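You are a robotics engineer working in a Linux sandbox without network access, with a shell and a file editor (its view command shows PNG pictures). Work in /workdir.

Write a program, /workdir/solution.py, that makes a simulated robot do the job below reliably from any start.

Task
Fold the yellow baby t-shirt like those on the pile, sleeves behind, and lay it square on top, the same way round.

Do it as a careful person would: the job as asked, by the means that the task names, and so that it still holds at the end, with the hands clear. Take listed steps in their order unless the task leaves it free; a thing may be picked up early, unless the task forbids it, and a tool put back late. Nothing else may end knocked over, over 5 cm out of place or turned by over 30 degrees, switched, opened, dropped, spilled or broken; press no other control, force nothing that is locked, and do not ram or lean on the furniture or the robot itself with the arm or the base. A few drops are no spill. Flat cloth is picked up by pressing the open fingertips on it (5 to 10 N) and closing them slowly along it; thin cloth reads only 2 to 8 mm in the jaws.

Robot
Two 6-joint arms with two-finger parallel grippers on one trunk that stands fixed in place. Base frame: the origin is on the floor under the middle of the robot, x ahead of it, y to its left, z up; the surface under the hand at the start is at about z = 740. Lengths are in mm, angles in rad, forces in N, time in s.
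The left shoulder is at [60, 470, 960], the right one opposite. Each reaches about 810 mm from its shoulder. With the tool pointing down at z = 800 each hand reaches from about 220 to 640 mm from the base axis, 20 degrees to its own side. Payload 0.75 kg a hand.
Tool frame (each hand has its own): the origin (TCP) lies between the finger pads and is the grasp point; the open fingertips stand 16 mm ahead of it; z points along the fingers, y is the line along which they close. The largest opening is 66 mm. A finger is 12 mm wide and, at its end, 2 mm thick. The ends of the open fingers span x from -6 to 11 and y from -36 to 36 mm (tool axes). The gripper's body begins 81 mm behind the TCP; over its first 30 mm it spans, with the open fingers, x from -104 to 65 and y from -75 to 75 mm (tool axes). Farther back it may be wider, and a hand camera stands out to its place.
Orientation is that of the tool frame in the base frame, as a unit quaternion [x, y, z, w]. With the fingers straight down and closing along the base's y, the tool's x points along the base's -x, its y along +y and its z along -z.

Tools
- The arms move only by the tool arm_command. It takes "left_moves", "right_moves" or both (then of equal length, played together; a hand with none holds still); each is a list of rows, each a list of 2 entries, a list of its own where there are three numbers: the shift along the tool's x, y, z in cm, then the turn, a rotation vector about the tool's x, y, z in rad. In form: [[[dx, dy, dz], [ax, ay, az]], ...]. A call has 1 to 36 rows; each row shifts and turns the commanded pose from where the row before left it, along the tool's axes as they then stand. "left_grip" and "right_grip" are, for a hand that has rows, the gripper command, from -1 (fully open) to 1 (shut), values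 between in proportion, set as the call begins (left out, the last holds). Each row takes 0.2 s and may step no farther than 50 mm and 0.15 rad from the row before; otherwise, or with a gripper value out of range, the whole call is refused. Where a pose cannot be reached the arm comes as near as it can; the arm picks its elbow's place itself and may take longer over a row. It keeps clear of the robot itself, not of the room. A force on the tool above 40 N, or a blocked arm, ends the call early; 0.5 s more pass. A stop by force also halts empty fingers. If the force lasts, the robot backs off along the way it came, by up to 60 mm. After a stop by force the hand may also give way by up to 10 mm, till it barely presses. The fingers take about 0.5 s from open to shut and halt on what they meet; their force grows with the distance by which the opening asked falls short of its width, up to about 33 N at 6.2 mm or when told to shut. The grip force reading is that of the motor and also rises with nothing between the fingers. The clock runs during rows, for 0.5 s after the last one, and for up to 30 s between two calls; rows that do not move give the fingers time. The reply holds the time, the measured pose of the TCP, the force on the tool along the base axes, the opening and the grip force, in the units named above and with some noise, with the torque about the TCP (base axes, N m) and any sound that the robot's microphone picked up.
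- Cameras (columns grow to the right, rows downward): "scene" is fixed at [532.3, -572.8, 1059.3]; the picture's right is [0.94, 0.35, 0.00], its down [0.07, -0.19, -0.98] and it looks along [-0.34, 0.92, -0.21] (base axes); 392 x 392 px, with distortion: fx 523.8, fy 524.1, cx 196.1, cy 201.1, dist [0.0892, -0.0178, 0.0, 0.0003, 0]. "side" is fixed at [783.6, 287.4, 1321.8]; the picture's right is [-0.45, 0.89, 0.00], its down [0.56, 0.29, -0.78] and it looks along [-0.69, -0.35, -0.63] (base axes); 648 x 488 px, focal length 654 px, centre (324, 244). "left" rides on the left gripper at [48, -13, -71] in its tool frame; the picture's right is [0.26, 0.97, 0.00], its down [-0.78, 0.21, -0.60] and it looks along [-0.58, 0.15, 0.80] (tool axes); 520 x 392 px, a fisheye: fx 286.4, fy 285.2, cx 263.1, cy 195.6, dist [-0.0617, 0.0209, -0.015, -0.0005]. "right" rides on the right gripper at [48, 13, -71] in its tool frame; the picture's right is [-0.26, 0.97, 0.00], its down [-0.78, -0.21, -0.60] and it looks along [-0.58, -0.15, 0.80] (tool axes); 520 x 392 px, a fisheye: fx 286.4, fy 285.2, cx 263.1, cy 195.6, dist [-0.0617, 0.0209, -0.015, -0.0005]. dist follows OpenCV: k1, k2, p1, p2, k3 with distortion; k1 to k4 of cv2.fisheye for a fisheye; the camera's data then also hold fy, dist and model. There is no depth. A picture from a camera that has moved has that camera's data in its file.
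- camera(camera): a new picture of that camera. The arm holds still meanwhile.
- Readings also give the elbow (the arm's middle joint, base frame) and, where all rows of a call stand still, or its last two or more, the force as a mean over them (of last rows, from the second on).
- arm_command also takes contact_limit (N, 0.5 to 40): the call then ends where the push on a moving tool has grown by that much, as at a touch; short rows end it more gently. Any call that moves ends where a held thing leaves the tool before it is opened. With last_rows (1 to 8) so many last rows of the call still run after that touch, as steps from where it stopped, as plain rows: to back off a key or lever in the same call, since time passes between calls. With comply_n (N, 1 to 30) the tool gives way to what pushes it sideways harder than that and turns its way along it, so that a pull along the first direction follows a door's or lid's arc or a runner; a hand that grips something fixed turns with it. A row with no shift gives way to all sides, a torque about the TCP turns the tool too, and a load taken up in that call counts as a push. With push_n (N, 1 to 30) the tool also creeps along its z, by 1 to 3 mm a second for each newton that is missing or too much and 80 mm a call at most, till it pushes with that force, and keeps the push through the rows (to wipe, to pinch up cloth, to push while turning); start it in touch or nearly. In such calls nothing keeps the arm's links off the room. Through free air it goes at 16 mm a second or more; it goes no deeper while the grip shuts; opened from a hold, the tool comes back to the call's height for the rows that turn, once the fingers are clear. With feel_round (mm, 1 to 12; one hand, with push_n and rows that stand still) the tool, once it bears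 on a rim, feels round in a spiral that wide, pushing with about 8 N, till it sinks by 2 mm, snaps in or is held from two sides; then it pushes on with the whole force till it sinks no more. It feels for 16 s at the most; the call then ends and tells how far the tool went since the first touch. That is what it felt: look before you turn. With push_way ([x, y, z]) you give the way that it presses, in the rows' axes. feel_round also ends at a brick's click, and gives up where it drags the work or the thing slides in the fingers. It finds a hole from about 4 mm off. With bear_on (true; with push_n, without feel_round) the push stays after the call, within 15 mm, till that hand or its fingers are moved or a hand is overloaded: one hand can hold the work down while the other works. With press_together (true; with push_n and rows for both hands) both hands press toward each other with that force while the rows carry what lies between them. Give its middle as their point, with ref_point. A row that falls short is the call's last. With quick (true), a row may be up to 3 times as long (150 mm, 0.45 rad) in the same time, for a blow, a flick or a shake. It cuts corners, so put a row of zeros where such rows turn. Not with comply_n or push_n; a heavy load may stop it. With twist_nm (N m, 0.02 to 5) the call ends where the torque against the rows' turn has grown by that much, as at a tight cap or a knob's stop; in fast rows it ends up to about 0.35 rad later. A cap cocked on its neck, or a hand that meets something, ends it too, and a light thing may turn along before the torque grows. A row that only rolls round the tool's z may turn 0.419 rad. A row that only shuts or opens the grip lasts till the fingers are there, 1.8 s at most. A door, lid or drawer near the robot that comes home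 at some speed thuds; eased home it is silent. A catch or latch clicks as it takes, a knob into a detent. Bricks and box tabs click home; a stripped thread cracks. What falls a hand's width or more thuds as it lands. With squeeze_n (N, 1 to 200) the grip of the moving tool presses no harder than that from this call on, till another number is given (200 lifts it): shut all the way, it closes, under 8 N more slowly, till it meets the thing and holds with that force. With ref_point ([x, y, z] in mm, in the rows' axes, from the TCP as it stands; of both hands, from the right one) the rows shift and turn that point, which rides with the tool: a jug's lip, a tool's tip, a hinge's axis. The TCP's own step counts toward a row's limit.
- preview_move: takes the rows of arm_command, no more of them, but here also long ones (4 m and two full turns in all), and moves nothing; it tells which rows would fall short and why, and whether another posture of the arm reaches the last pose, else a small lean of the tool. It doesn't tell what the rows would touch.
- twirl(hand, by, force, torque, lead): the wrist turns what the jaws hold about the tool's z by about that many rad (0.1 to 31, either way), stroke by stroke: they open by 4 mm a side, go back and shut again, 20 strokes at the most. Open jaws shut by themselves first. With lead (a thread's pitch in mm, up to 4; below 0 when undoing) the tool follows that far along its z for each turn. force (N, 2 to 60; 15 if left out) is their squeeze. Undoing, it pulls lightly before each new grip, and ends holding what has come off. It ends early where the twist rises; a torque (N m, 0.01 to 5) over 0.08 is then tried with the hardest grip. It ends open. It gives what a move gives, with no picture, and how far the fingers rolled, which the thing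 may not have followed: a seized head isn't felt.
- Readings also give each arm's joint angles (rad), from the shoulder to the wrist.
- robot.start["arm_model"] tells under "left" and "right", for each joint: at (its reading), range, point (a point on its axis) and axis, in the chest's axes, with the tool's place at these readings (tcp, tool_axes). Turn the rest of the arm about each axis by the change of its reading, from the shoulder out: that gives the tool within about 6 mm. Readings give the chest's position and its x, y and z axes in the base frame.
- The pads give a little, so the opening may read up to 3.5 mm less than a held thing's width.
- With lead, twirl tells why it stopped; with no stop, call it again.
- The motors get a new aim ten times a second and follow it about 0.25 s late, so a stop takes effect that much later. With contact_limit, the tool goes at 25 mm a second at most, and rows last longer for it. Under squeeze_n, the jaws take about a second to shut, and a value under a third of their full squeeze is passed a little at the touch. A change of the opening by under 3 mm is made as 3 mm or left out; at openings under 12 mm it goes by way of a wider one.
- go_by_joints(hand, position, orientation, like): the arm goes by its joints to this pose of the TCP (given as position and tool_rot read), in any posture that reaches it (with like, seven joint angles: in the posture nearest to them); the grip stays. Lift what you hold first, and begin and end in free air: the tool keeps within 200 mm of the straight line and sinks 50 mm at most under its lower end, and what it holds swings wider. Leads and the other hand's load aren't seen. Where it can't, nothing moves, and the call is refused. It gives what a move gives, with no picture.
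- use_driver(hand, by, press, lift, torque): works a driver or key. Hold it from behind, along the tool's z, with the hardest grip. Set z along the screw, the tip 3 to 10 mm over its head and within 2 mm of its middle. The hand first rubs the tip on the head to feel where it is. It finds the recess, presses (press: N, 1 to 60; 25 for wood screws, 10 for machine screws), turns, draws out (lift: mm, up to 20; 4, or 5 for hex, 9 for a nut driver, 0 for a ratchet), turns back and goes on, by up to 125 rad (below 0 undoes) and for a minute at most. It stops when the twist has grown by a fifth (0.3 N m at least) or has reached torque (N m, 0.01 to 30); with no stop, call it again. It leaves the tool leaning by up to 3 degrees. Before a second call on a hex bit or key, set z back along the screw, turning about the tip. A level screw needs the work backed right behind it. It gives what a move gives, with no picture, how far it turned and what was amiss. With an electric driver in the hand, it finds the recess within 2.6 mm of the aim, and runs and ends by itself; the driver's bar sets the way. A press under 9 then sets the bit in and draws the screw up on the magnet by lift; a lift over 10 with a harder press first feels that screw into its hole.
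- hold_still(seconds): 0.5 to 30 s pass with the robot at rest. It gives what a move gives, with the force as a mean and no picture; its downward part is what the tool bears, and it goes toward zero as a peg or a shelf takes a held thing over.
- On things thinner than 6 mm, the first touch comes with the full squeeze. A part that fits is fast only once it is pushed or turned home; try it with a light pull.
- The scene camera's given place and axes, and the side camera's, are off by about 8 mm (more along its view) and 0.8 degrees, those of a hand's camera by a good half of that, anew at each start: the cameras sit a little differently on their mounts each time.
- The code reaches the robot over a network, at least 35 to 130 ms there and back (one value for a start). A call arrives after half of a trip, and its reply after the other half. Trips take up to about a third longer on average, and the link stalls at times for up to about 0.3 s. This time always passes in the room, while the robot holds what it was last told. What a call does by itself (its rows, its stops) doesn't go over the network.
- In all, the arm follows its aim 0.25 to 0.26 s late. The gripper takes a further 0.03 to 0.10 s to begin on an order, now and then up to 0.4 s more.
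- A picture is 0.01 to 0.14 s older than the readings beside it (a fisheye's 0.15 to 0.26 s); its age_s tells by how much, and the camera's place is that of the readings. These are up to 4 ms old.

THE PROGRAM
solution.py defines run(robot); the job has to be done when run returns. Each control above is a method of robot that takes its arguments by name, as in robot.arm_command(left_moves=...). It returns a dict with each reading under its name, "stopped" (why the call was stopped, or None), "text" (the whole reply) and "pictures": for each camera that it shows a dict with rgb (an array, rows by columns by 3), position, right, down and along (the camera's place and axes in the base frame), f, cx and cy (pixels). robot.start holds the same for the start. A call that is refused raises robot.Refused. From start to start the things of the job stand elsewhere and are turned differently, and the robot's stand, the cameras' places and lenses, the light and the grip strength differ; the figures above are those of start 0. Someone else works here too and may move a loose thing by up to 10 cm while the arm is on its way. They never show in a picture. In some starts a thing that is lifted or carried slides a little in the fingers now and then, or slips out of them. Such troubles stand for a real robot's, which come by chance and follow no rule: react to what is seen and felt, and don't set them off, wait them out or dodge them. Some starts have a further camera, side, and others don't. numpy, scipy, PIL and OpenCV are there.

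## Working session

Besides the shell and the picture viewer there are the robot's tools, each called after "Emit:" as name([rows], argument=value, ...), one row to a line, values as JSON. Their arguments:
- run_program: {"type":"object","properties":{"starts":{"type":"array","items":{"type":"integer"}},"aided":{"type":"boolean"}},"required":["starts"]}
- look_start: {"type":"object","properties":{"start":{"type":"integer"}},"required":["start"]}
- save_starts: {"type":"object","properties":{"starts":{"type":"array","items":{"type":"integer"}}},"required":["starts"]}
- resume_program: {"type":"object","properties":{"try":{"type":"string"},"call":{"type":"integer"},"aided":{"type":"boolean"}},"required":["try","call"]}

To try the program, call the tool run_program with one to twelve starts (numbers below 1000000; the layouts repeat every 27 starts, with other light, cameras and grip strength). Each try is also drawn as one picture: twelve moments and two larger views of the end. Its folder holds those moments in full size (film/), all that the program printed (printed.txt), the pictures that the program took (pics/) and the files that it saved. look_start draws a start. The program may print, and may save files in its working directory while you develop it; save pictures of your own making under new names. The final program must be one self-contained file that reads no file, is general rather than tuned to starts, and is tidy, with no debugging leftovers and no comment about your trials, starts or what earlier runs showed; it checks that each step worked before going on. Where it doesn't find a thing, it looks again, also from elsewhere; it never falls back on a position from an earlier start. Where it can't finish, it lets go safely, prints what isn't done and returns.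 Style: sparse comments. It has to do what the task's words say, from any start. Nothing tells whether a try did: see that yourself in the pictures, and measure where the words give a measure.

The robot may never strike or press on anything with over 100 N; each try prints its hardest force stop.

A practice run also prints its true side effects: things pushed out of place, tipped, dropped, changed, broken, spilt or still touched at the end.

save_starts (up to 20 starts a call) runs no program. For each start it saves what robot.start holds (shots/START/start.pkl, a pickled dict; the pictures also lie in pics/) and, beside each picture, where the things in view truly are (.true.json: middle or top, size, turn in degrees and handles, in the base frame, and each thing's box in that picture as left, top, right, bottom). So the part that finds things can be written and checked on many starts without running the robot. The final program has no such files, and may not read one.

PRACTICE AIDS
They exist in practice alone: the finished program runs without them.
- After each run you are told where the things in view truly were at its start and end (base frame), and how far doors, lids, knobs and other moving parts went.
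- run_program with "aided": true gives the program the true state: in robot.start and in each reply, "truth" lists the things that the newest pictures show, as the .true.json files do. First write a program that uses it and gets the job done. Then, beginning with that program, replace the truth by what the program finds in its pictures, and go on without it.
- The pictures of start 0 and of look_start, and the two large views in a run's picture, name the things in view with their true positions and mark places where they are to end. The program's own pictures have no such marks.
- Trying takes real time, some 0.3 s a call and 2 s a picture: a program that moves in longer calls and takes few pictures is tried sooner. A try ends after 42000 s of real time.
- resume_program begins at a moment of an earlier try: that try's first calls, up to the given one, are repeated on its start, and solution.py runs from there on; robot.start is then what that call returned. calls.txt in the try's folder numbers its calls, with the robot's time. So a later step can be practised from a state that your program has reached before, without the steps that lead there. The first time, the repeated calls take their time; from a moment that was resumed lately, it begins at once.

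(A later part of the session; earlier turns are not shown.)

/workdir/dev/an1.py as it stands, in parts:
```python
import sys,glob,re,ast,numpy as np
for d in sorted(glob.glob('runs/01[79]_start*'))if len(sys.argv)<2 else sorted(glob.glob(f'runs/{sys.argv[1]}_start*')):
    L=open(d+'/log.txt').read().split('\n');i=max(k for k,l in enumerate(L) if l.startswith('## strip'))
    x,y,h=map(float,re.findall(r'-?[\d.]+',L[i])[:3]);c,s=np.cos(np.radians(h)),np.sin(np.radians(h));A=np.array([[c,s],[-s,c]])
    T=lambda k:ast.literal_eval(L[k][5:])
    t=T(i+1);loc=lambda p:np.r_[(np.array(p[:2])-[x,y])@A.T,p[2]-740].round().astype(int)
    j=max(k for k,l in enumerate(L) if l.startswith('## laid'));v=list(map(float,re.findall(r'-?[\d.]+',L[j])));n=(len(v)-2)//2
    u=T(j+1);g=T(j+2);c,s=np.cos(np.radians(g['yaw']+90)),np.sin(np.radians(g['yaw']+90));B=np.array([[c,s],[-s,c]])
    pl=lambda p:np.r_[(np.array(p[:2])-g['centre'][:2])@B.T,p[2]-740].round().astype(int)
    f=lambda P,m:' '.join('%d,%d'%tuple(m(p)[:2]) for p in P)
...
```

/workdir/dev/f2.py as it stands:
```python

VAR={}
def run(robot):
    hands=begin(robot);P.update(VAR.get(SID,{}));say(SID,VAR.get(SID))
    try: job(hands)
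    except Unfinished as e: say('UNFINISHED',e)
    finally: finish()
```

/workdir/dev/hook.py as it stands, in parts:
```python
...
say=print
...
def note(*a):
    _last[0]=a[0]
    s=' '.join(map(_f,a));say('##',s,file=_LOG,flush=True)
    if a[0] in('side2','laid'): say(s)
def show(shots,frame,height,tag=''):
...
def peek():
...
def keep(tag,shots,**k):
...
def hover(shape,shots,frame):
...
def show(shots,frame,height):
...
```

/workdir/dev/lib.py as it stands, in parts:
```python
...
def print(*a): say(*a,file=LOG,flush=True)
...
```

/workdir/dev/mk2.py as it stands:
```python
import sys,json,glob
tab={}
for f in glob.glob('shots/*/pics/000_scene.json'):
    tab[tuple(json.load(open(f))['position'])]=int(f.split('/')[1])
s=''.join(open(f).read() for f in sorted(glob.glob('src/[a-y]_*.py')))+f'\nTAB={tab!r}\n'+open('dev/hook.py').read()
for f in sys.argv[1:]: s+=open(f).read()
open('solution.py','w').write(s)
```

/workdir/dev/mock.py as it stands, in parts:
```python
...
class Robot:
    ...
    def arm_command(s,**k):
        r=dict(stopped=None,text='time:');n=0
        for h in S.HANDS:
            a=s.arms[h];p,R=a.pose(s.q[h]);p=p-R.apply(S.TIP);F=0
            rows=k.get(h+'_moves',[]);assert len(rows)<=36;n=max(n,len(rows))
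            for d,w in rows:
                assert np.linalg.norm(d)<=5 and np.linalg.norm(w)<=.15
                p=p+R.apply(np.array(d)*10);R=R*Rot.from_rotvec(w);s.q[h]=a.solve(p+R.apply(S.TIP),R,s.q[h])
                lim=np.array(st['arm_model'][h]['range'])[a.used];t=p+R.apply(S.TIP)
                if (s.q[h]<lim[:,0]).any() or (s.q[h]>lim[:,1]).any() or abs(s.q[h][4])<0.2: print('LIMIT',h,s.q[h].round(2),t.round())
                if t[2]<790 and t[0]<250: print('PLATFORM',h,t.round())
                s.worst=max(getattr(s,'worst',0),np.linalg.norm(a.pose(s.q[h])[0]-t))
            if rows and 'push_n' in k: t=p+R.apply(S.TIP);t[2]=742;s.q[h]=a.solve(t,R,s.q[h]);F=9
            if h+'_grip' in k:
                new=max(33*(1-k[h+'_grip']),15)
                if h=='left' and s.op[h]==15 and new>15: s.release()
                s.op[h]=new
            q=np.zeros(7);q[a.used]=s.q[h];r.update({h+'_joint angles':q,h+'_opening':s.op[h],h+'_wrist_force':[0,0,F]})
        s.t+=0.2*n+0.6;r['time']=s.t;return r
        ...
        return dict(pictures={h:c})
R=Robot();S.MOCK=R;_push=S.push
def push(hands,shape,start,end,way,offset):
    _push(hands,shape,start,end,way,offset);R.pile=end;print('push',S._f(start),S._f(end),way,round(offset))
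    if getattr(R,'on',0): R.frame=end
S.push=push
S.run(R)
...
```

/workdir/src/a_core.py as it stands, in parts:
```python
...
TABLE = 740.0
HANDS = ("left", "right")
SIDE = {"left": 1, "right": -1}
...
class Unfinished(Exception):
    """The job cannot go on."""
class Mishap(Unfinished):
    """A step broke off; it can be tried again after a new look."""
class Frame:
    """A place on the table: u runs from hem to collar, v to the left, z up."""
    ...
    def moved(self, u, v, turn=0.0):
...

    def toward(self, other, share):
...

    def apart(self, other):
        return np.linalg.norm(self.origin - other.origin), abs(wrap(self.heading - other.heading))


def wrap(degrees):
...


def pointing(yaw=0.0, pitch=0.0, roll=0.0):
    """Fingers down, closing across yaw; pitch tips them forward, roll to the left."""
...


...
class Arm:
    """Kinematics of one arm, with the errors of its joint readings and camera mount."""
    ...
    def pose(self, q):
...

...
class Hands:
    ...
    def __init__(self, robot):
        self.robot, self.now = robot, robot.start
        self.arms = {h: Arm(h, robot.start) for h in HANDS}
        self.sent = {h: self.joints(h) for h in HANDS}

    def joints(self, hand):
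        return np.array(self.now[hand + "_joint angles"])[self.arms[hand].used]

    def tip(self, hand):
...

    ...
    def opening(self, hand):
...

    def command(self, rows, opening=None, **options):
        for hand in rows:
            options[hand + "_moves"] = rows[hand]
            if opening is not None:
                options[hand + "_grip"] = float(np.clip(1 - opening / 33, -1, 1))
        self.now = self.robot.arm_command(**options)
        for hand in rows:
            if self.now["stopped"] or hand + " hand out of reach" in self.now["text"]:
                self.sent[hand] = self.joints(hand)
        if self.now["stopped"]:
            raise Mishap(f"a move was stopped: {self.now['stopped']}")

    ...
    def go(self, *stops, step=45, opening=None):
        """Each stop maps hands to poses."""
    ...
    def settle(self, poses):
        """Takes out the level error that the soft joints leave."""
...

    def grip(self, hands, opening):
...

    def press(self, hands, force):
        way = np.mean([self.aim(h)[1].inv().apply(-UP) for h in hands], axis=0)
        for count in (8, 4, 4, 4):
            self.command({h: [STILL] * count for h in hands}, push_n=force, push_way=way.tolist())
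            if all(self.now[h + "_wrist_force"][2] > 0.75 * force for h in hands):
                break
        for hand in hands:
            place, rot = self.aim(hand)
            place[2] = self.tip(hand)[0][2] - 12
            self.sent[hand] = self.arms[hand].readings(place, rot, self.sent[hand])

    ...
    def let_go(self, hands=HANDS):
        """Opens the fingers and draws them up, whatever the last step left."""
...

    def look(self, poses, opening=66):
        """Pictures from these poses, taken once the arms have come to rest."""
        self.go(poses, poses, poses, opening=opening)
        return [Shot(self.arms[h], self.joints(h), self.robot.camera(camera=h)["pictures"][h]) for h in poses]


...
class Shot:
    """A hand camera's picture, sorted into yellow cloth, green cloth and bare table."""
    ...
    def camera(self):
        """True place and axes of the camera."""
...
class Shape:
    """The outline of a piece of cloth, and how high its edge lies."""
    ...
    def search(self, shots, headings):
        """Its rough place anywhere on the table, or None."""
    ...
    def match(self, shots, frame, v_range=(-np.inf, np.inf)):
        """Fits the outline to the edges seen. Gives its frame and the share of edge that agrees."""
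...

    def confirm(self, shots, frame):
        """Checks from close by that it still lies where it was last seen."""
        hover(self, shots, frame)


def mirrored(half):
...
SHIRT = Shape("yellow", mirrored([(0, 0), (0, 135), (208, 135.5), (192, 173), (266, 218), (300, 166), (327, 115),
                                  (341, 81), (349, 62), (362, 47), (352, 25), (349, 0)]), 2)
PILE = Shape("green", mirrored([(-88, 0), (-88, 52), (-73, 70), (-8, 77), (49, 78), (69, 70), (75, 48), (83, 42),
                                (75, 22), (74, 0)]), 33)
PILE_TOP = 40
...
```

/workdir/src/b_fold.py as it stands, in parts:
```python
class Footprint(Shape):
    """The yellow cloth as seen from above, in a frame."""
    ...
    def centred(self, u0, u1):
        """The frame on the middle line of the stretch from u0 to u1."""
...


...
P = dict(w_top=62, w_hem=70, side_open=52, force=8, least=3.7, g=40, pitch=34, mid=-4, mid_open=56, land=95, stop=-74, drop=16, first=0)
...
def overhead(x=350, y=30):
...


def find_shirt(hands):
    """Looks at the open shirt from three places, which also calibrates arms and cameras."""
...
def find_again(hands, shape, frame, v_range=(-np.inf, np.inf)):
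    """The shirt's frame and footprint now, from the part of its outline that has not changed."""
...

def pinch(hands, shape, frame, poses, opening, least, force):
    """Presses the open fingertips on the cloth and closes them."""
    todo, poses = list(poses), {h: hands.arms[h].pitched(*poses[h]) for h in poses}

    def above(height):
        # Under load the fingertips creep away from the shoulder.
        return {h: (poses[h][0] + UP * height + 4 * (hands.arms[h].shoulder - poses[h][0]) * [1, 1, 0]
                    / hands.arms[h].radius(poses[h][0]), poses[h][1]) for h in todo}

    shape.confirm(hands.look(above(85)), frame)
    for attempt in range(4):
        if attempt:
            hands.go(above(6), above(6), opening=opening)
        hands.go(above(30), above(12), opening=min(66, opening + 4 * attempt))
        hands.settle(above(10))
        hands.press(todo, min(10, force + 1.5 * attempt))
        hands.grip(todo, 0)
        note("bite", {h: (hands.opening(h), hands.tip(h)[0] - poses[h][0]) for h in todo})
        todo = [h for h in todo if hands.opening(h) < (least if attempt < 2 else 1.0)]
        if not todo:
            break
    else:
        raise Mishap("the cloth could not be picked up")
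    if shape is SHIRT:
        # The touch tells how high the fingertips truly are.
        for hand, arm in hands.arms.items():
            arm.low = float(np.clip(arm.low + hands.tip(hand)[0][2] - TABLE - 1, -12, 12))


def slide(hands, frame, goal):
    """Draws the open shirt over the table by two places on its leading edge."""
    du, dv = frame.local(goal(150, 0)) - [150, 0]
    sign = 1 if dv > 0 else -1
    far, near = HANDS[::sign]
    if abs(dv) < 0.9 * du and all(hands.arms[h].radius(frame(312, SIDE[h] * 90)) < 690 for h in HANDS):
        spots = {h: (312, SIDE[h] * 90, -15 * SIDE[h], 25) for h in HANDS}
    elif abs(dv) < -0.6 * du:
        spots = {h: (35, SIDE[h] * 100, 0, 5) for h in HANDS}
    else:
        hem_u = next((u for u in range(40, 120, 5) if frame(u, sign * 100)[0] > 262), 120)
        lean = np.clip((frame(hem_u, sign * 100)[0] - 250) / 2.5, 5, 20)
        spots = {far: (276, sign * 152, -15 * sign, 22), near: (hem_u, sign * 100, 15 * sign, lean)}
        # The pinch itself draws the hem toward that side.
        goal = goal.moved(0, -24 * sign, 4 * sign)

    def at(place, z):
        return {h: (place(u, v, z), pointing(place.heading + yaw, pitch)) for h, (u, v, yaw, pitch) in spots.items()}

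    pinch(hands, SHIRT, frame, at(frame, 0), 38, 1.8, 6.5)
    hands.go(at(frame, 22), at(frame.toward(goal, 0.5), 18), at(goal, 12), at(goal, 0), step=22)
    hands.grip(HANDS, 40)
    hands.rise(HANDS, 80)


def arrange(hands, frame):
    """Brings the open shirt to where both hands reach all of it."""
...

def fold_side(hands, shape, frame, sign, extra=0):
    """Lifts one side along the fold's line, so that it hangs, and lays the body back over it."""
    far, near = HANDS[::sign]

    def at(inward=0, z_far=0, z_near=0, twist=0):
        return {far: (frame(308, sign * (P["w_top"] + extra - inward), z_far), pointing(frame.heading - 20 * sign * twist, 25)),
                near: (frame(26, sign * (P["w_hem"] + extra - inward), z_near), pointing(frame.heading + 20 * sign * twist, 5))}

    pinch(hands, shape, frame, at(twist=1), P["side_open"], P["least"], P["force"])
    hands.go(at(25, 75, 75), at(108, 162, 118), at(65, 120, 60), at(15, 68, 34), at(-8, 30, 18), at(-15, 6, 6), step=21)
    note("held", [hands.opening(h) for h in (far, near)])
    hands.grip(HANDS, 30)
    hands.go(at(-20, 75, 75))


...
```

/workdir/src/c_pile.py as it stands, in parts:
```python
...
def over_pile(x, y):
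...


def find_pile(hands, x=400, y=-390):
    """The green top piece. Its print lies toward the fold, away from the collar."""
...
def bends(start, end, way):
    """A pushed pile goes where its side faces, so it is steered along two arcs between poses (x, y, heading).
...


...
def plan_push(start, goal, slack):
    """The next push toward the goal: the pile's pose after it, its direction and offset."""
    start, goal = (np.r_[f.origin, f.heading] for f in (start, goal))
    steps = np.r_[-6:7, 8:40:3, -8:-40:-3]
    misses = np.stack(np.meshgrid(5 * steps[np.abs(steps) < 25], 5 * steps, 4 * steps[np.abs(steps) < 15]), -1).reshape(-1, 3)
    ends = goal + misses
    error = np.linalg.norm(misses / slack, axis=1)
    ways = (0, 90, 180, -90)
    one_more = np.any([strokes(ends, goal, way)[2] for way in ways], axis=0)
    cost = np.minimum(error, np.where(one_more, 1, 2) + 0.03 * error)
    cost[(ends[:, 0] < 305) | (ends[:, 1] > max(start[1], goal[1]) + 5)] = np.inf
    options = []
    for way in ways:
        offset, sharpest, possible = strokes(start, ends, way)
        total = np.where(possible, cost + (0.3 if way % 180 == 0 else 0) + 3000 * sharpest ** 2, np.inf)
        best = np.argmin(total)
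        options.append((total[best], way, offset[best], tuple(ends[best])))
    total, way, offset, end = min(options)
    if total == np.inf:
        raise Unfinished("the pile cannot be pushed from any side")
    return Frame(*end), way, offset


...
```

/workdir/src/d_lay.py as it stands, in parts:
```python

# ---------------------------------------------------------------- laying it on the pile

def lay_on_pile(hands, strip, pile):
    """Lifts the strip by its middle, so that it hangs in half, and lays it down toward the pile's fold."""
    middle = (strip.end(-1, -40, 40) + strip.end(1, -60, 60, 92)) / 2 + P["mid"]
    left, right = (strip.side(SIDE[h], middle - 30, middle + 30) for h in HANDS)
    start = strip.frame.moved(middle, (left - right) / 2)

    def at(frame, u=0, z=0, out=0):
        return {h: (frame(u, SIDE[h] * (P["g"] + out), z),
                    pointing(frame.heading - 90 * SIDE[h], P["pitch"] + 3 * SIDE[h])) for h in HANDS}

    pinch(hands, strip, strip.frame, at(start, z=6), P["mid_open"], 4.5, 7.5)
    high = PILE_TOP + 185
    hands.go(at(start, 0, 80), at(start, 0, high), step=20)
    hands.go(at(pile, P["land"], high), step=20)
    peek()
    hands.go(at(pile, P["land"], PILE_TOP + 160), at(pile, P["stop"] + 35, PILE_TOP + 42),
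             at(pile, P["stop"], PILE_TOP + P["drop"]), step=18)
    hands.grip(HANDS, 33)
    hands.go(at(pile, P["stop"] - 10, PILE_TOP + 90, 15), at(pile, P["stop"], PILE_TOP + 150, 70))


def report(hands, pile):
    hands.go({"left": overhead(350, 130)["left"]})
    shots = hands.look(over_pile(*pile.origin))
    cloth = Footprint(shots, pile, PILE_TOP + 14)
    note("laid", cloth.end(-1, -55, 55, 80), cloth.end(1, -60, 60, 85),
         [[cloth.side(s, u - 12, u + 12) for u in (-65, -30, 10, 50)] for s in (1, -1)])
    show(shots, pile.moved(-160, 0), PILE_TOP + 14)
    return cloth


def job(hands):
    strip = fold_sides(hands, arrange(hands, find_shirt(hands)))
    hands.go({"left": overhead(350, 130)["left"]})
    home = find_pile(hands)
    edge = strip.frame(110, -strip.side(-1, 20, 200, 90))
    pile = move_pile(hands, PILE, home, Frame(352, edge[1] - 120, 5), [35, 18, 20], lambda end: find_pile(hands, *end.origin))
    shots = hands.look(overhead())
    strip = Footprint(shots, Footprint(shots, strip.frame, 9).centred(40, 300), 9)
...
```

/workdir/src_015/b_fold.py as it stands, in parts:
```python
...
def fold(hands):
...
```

View /workdir/dev/v.png

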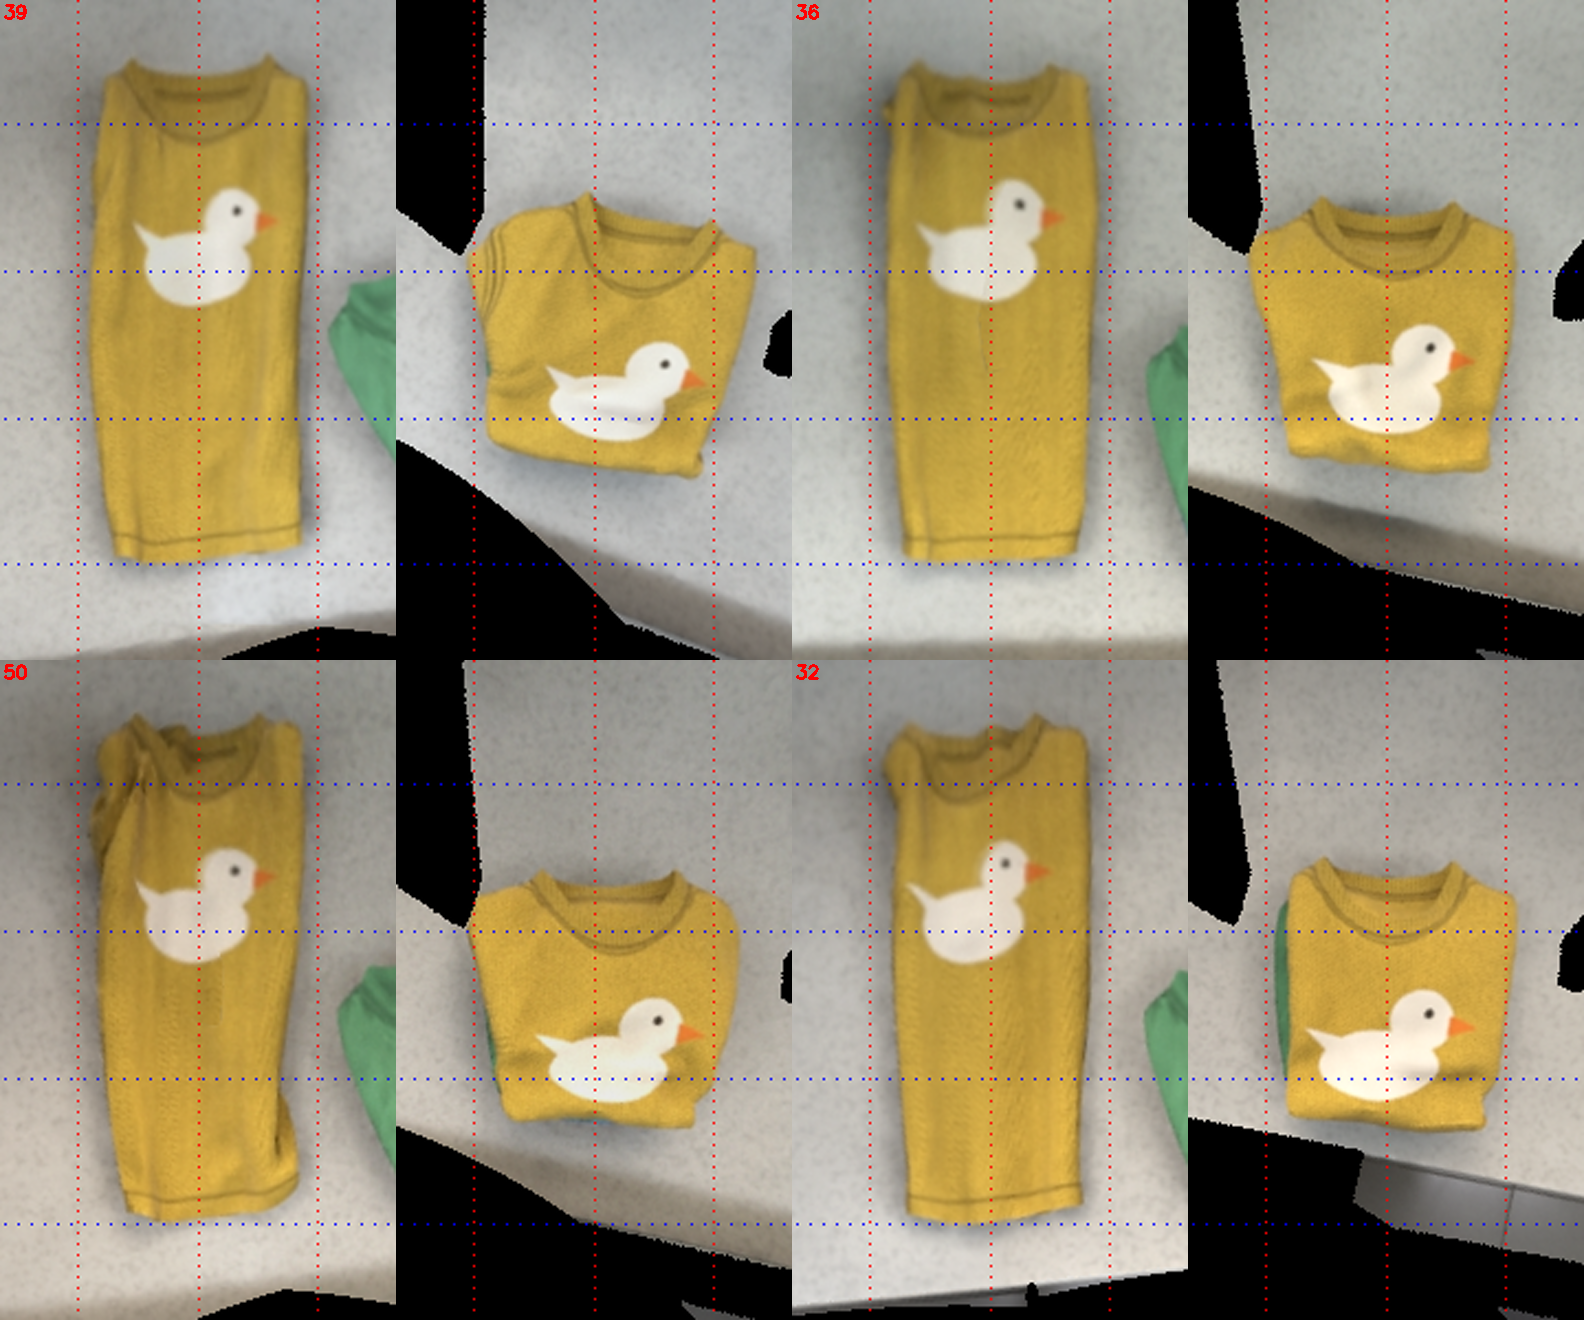

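```bash
cd /workdir && cat > dev/kept.py <<'E'
import pickle,glob,copy,cv2,numpy as np,importlib.util,os
src=''.join(open(f).read() for f in sorted(glob.glob('/workdir/src/[a-y]_*.py')))
class M: pass
S=M();g={'note':lambda *a:0,'show':lambda *a:0};exec(src,g);S.__dict__=g
def load(d):
    st=pickle.load(open('/workdir/shots/%s/start.pkl'%d.split('start')[-1],'rb'));out=pickle.load(open(d+'/keep.pkl','rb'))
    for k in out:
        shots=[]
        for s in k['shots']:
            a=S.Arm(s['hand'],st);a.error=s['error'];a.low=s['low'];p=dict(s['picture']);p['rgb']=cv2.imdecode(p['rgb'],1);shots.append(S.Shot(a,s['q'],p))
        k['shots']=shots;k['frame']=S.Frame(*k['frame'])
    return out
E
cat > dev/an3.py <<'E'
import sys;sys.path.insert(0,'dev');from kept import *
rng=np.random.default_rng(0);R={}
for d in sorted(glob.glob('runs/019_start*')):
    for k in load(d):
        if k['tag']!='hover': continue
        sh=S.Shape(k['colour'],k['outline'],k['height']);kind=(k['colour'],k['height'],len(k['shots']));c=k['outline'].mean(0)
        for dist in (0,30,30,30,50,50,50,90,90,90):
            a=rng.uniform(0,6.3);f=k['frame'].moved(dist*np.cos(a),dist*np.sin(a));g,ag=sh.match(k['shots'],f)
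            R.setdefault(kind,{}).setdefault(dist,[]).append((ag,np.linalg.norm(g(*c)-f(*c))))
for kind,r in R.items():
    print(kind)
    for dist,v in r.items():
        v=np.array(v);print('  ',dist,len(v),'agree %.2f..%.2f shift %.0f..%.0f'%(v[:,0].min(),v[:,0].max(),v[:,1].min(),v[:,1].max()),'flag',np.mean((v[:,0]<0.25)|(v[:,1]>18)).round(2))
E
python3 dev/an3.py
```

```text
('yellow', 2, 2)
   0 25 agree 0.46..1.00 shift 1..12 flag 0.0
   30 75 agree 0.39..1.00 shift 14..38 flag 0.99
   50 75 agree 0.38..1.00 shift 35..58 flag 1.0
   90 75 agree 0.04..0.94 shift 6..87 flag 1.0
('yellow', 9, 2)
   0 26 agree 0.47..0.81 shift 0..9 flag 0.0
   30 78 agree 0.44..0.81 shift 21..35 flag 1.0
   50 78 agree 0.19..0.81 shift 10..53 flag 1.0
   90 78 agree 0.03..0.66 shift 3..90 flag 0.99
('green', 33, 1)
   0 12 agree 0.54..0.63 shift 1..9 flag 0.0
   30 36 agree 0.21..0.63 shift 3..34 flag 0.94
   50 36 agree 0.05..0.61 shift 4..51 flag 0.81
   90 36 agree 0.07..0.24 shift 7..41 flag 1.0
('yellow', 54, 1)
   0 13 agree 0.33..0.65 shift 2..12 flag 0.0
   30 39 agree 0.16..0.64 shift 6..34 flag 0.92
   50 39 agree 0.19..0.65 shift 5..51 flag 0.97
   90 39 agree 0.09..0.56 shift 3..81 flag 1.0
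```

```bash
cd /workdir && cp -r src src_019 && python3 - <<'E'
s=open('src/a_core.py').read()
s=s.replace('''        self.sent = {h: self.joints(h) for h in HANDS}

    def joints''','''        self.sent = {h: self.joints(h) for h in HANDS}
        self.doubted = None

    def joints''',1)
s=s.replace('''                options[hand + "_grip"] = float(np.clip(1 - opening / 33, -1, 1))''','''                width = opening[hand] if isinstance(opening, dict) else opening
                options[hand + "_grip"] = float(np.clip(1 - width / 33, -1, 1))''')
s=s.replace('place[2] = self.tip(hand)[0][2] - 12\n','place[2] = self.tip(hand)[0][2] - min(12, 1.6 * force)\n')
s=s.replace('''    def look(self, poses, opening=66):
        """Pictures from these poses, taken once the arms have come to rest."""
        self.go(poses, poses, poses, opening=opening)
        return [Shot(self.arms[h], self.joints(h), self.robot.camera(camera=h)["pictures"][h]) for h in poses]
''','''    def look(self, poses):
        """Pictures from these poses, taken once the arms have come to rest."""
        self.go(poses, poses, poses, opening=66)
        return [Shot(self.arms[h], self.joints(h), self.robot.camera(camera=h)["pictures"][h]) for h in poses]

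    def approach(self, poses, shape, frame):
        """Goes close to a thing and checks that it is still there, unless two looks have agreed on that."""
        shots = self.look(poses)
        seen, agreement = shape.match(shots, frame)
        middle = shape.outline.mean(0)
        hover(shape, shots, frame)
        if agreement < 0.3 or np.linalg.norm(seen(*middle) - frame(*middle)) > 18:
            if self.doubted is None or np.linalg.norm(self.doubted - frame(*middle)) > 12:
                self.doubted = frame(*middle)
                raise Mishap(f"the {shape.colour} cloth has been moved")
''')
s=s.replace('''
    def confirm(self, shots, frame):
        """Checks from close by that it still lies where it was last seen."""
        hover(self, shots, frame)
''','')
s=s.replace('''    def apart(self, other):
        return np.linalg.norm(self.origin - other.origin), abs(wrap(self.heading - other.heading))

''','''    def pose(self):
        return np.r_[self.origin, self.heading]

''')
open('src/a_core.py','w').write(s)

s=open('src/b_fold.py').read()
import re
s=re.sub(r'P = dict\(.*\)\n','''P = dict(w_top=60, w_hem=70, far_open=54, near_open=46, force=8, least=3.7, g=40, pitch=34, mid=-4, mid_open=60, land=95, stop=-69, drop=16,
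         path="A", pat=0)
PATHS = dict(A=[(25, 75, 75), (108, 162, 118), (65, 120, 60), (15, 68, 34), (-8, 30, 18), (-15, 6, 6)],
             B=[(25, 75, 75), (112, 162, 118), (112, 115, 70), (70, 72, 40), (25, 40, 26), (-15, 10, 8)],
             C=[(25, 70, 70), (95, 138, 105), (108, 105, 65), (70, 70, 40), (25, 40, 26), (-15, 10, 8)],
             D=[(25, 75, 75), (112, 162, 118), (112, 115, 70), (70, 72, 40), (20, 40, 26), (-27, 10, 8)])
''',s)
s=s.replace('def pinch(hands, shape, frame, poses, opening, least, force):','def pinch(hands, shape, frame, poses, openings, least, force):')
s=s.replace('shape.confirm(hands.look(above(85)), frame)','hands.approach(above(85), shape, frame)')
s=s.replace('hands.go(above(6), above(6), opening=opening)','hands.go(above(6), above(6), opening=openings)')
s=s.replace('opening=min(66, opening + 4 * attempt))','opening={h: openings[h] + 4 * attempt for h in todo})')
s=s.replace('at(frame, 0), 38, 1.8, 6.5)','at(frame, 0), dict.fromkeys(HANDS, 38), 1.8, 6.5)')
s=s.replace('''    hands.go(at(frame, 22), at(frame.toward(goal, 0.5), 18), at(goal, 12), at(goal, 0), step=22)
''','''    hands.go(at(frame, 22), at(frame.toward(goal, 0.5), 18), at(goal, 12), at(goal, 0), step=22)
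''')
s=s[:s.index('def fold_side(')]+'''def fold_side(hands, shape, frame, sign):
    """Lifts one side along the fold's line, so that it hangs, and lays the body back over it."""
    far, near = HANDS[::sign]

    def at(inward=0, z_far=0, z_near=0, twist=0):
        return {far: (frame(308, sign * (P["w_top"] - inward), z_far), pointing(frame.heading - 20 * sign * twist, 25)),
                near: (frame(26, sign * (P["w_hem"] - inward), z_near), pointing(frame.heading + 20 * sign * twist, 5))}

    pinch(hands, shape, frame, at(twist=1), {far: P["far_open"], near: P["near_open"]}, P["least"], P["force"])
    path = PATHS[P["path"][(sign + 1) // 2 % len(P["path"])]]
    try:
        hands.go(*[at(*stop) for stop in path], step=21)
    except Mishap:
        hands.go(at(*path[-1]), step=21)
    note("held", [hands.opening(h) for h in (far, near)])
    hands.grip(HANDS, 30)
    hands.go(at(path[-1][0] - 5, 75, 75))


def fold_sides(hands, frame):
    """Folds both sides behind, and gives the footprint of the strip that this leaves."""
    cloth = SHIRT
    for sign, unchanged in ((-1, (-40, np.inf)), (1, (-np.inf, 40))):
        before = cloth
        for _ in range(4):
            try:
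                if cloth is SHIRT:
                    frame = arrange(hands, frame)
                fold_side(hands, cloth, frame, sign)
            except Mishap as mishap:
                note("mishap", str(mishap))
                hands.let_go()
            seen = find_again(hands, before, frame, unchanged)
            frame = seen.frame
            note("side%d" % (1.5 + sign / 2), [[seen.side(s, u - 15, u + 15) for u in (25, 100, 180, 250, 310)] for s in (1, -1) if s <= sign])
            folded = [seen.side(sign, *stretch) < limit for *stretch, limit in ((10, 90, 112), (220, 300, 125))]
            if any(folded):
                cloth = seen
            if all(folded):
                break
        else:
            raise Unfinished("a side of the shirt could not be folded behind")
    return cloth
'''
open('src/b_fold.py','w').write(s)

s=open('src/c_pile.py').read()
s=s.replace('start, goal = (np.r_[f.origin, f.heading] for f in (start, goal))','start, goal = start.pose(), goal.pose()')
s=s[:s.index('def push(')]+'''class Pile:
    """The pile lies beyond the left arm's reach, so it is pushed closer and, at the end, back."""

    def __init__(self, hands):
        self.hands, self.shape, self.home = hands, PILE, None
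        self.frame = find_pile(hands)

    def locate(self, guess):
        if self.shape is PILE:
            return find_pile(self.hands, *guess.origin)
        for offset in ((0, 0), (0, 120), (0, -120)):
            shots = self.hands.look(over_pile(*(guess.origin + offset)))
            rough = self.shape.search(shots, guess.heading + np.arange(-30, 31, 6))
            frame, agreement = self.shape.match(shots, rough or guess)
            note("stack", agreement, frame)
            show(shots, frame.moved(-160, 0), PILE_TOP + 14)
            if agreement > 0.4:
                return frame
        raise Unfinished("the pile was not found again")

    def push(self, end, way, offset):
        """Pushes with two open fingertips, at table height so that the lowest piece goes along."""
        hands = self.hands
        chord, *angles = bends(self.frame.pose(), end.pose(), way)
        count = 2 * int(abs(chord) / 42) + 2
        angles = np.interp(np.linspace(0, 2, count + 1), [0, 1, 2], angles)
        track = np.r_[0, np.cumsum(np.exp(0.5j * (angles[1:] + angles[:-1])))]
        track = complex(*self.frame.origin) + track * chord / track[-1]

        def at(i, z, gap=0):
            side = Frame(track[i].real, track[i].imag, np.degrees(np.angle(chord) + angles[i]))
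            return {"right": (side(-(93 if way == 0 else 81) - gap, offset, z), pointing(side.heading, 22))}

        hands.approach(at(0, 120, 25), self.shape, self.frame)
        hands.go(at(0, 12, 24))
        hands.settle(at(0, 10, 24))
        hands.press(["right"], 5)
        low = hands.tip("right")[0][2] - TABLE + 2
        note("table", low - 2)
        if low > 20:
            raise Mishap("the fingers came down on something beside the pile")
        self.home = self.home or self.frame
        hands.go(at(0, low, 20), *[at(i, low) for i in range(count + 1)], at(-1, low), step=25)
        hands.go(at(-1, low + 8, 12), at(-1, 120, 18))

    def move(self, goal, slack):
        """Pushes until the pile lies at the goal within the slack (x, y, heading)."""
        for _ in range(8):
            miss = np.r_[self.frame.origin - goal.origin, wrap(self.frame.heading - goal.heading)]
            if np.all(np.abs(miss) <= slack):
                return
            end, way, offset = plan_push(self.frame, goal, slack)
            note("push", end, way, offset)
            try:
                self.push(end, way, offset)
            except Mishap as mishap:
                note("mishap", str(mishap))
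                self.hands.let_go(["right"])
                end = self.frame
            self.frame = self.locate(end)
        raise Unfinished("the pile could not be pushed into place")
'''
open('src/c_pile.py','w').write(s)

open('src/d_lay.py','w').write('''

# ---------------------------------------------------------------- laying it on the pile

def lay_on_pile(hands, strip, pile):
    """Lifts the strip by its middle, so that it hangs in half, and lays it down toward the pile's fold."""
    middle = (strip.end(-1, -40, 40) + strip.end(1, -60, 60, 92)) / 2 + P["mid"]
    left, right = (strip.side(SIDE[h], middle - 30, middle + 30) for h in HANDS)
    start, pile = strip.frame.moved(middle, (left - right) / 2), pile.moved(0, 3)

    def at(frame, u=0, z=0, out=0):
        return {h: (frame(u, SIDE[h] * (P["g"] + out), z),
                    pointing(frame.heading - 90 * SIDE[h], P["pitch"] + 3 * SIDE[h])) for h in HANDS}

    pinch(hands, strip, strip.frame, at(start, z=6), dict.fromkeys(HANDS, P["mid_open"]), 4.5, 7.5)
    high = PILE_TOP + 185
    hands.go(at(start, 0, 80), at(start, 0, high), step=20)
    hands.go(at(pile, P["land"], high), step=20)
    peek()
    hands.go(at(pile, P["land"], PILE_TOP + 160), at(pile, P["stop"] + 35, PILE_TOP + 42),
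             at(pile, P["stop"], PILE_TOP + P["drop"]), step=18)
    hands.grip(HANDS, 33)
    if P["pat"]:
        hands.go(at(pile, P["stop"] - 10, PILE_TOP + 90, 15), opening=66)
        peek()
        for u in P["pat"]:
            hands.go(at(pile, u, PILE_TOP + 70, 15), at(pile, u, PILE_TOP + 0, 15), at(pile, u, PILE_TOP + 0, 15), at(pile, u, PILE_TOP + 70, 15), step=20)
    hands.go(at(pile, P["stop"] - 10, PILE_TOP + 90, 15), at(pile, P["stop"], PILE_TOP + 150, 70))


def job(hands):
    strip = fold_sides(hands, find_shirt(hands))
    hands.go({"left": overhead(350, 130)["left"]})
    pile = Pile(hands)
    edge = strip.frame(110, -strip.side(-1, 20, 200, 90))
    pile.move(Frame(352, edge[1] - 120, 5), [35, 18, 20])
    shots = hands.look(overhead())
    strip = Footprint(shots, Footprint(shots, strip.frame, 9).centred(40, 300), 9)
    note("strip", strip.frame, [sum(strip.side(s, u - 15, u + 15) for s in (1, -1)) for u in (25, 100, 180, 250, 310)])
    show(shots, strip.frame, 9)
    lay_on_pile(hands, strip, pile.frame)
    hands.go({"left": overhead(350, 130)["left"]})
    shots = hands.look(over_pile(*pile.frame.origin))
    cloth = pile.shape = Footprint(shots, pile.frame, PILE_TOP + 14)
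    note("laid", cloth.end(-1, -55, 55, 80), cloth.end(1, -60, 60, 85),
         [[cloth.side(s, u - 12, u + 12) for u in (-65, -30, 10, 50)] for s in (1, -1)])
    show(shots, pile.frame.moved(-160, 0), PILE_TOP + 14)
    pile.move(pile.home or pile.frame, [22, 22, 13])
''')
s=open('dev/hook.py').read()
s=s.replace("if a[0] in('side2','laid'): say(s)","if a[0] in('strip','laid','mishap'): say(s)")
open('dev/hook.py','w').write(s)
s=open('dev/mock.py').read()
s=s.replace("_push=S.push\ndef push(hands,shape,start,end,way,offset):\n    _push(hands,shape,start,end,way,offset)","_push=S.Pile.push\ndef push(self,end,way,offset):\n    start=self.frame;_push(self,end,way,offset)").replace("S.push=push","S.Pile.push=push")
s=s.replace("new=max(33*(1-k[h+'_grip']),15)","new=max(33*(1-k[h+'_grip']),15)")
open('dev/mock.py','w').write(s)
E
python3 dev/mk2.py dev/f2.py && time python3 dev/mock.py 14 && grep '##' /tmp/mock/log.txt | cut -c1-110 | tail -22; sed -i "s/x,y,h=map(float,re.findall(r'-?\[\\\\d.\]+',L\[i\])\[:3\])/&/" dev/an1.py
```

```text
14 None
push <457 -503 -28.9> <352 -150 5.0> 90 -7
strip <267 51 -4.1> [142 142 146 146 144]
laid -93 85 [[79 79 79 79] [79 79 79 77]]
push <351 -149 5.0> <457 -503 -28.9> -90 7
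time 130.4
worst 0.06312406872848265
## bite r:[15 [-3.1 -2.7 0.72]] l:[15 [-1.8 3.7 1.3]]
## held [15 15]
## again 1.0 <267 25 -4.1>
## side1 [[73 73 75 75 75]]
## hover yellow 0.81 [-2.6 0.10] 0.63
## bite l:[15 [-3.2 2.5 0.42]] r:[15 [-1.6 -3.8 1.1]]
## held [15 15]
## again 1.0 <267 49 -3.6>
## side2 [[73 73 73 73 71] [71 71 73 73 75]]
## pile 1.0 <457 -503 -28.9>
## push <352 -150 5.0> 90 -6.8
## hover green 0.77 [0.14 -0.92] -0.27
## table 1.7
## pile 1.0 <351 -149 5.0>
## strip <267 51 -4.1> [142 142 146 146 144]
## hover yellow 0.99 [1.1 2.3] -0.37
## bite l:[15 [-2.9 2.9 -4.8]] r:[15 [-2.6 -3.2 -4.7]]
## laid -93 85 [[79 79 79 79] [79 79 79 77]]
## push <457 -503 -28.9> -90 6.8
## hover yellow 1.0 [-0.70 0.72] 0.07
## table 1.1
## stack 1.0 <457 -501 -28.8>
real	0m3.270s
user	0m3.295s
sys	0m0.106s
```

Emit:
save_starts(starts=[54,55,56,58,61,64,67,68,72,73,79,80])

```text
shots/54: start.pkl, pics/000_scene.true.json, pics/000_right.true.json, pics/000_left.true.json, pics/000_side.true.json
shots/55: start.pkl, pics/000_scene.true.json, pics/000_right.true.json, pics/000_left.true.json, pics/000_side.true.json
shots/56: start.pkl, pics/000_scene.true.json, pics/000_right.true.json, pics/000_left.true.json, pics/000_side.true.json
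shots/58: start.pkl, pics/000_scene.true.json, pics/000_right.true.json, pics/000_left.true.json, pics/000_side.true.json
shots/61: start.pkl, pics/000_scene.true.json, pics/000_right.true.json, pics/000_left.true.json, pics/000_side.true.json
shots/64: start.pkl, pics/000_scene.true.json, pics/000_right.true.json, pics/000_left.true.json, pics/000_side.true.json
shots/67: start.pkl, pics/000_scene.true.json, pics/000_right.true.json, pics/000_left.true.json, pics/000_side.true.json
shots/68: start.pkl, pics/000_scene.true.json, pics/000_right.true.json, pics/000_left.true.json, pics/000_side.true.json
shots/72: start.pkl, pics/000_scene.true.json, pics/000_right.true.json, pics/000_left.true.json, pics/000_side.true.json
shots/73: start.pkl, pics/000_scene.true.json, pics/000_right.true.json, pics/000_left.true.json, pics/000_side.true.json
shots/79: start.pkl, pics/000_scene.true.json, pics/000_right.true.json, pics/000_left.true.json, pics/000_side.true.json
shots/80: start.pkl, pics/000_scene.true.json, pics/000_right.true.json, pics/000_left.true.json, pics/000_side.true.json
```

```bash
cd /workdir && cat > dev/v5.py <<'E'

VAR={54:dict(path='A'),55:dict(path='B'),56:dict(path='C'),58:dict(path='D'),
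61:dict(path='A',pat=[-45]),64:dict(path='B',pat=[-45]),67:dict(path='C',pat=[-45,30]),68:dict(path='D',pat=[-45,30]),
72:dict(path='AB'),73:dict(path='B',w_top=64),79:dict(path='C',w_top=64),80:dict(path='AC')}
E
python3 dev/mk2.py dev/f2.py dev/v5.py && python3 -c "import ast;ast.parse(open('solution.py').read())"
```

```text
(no output)
```

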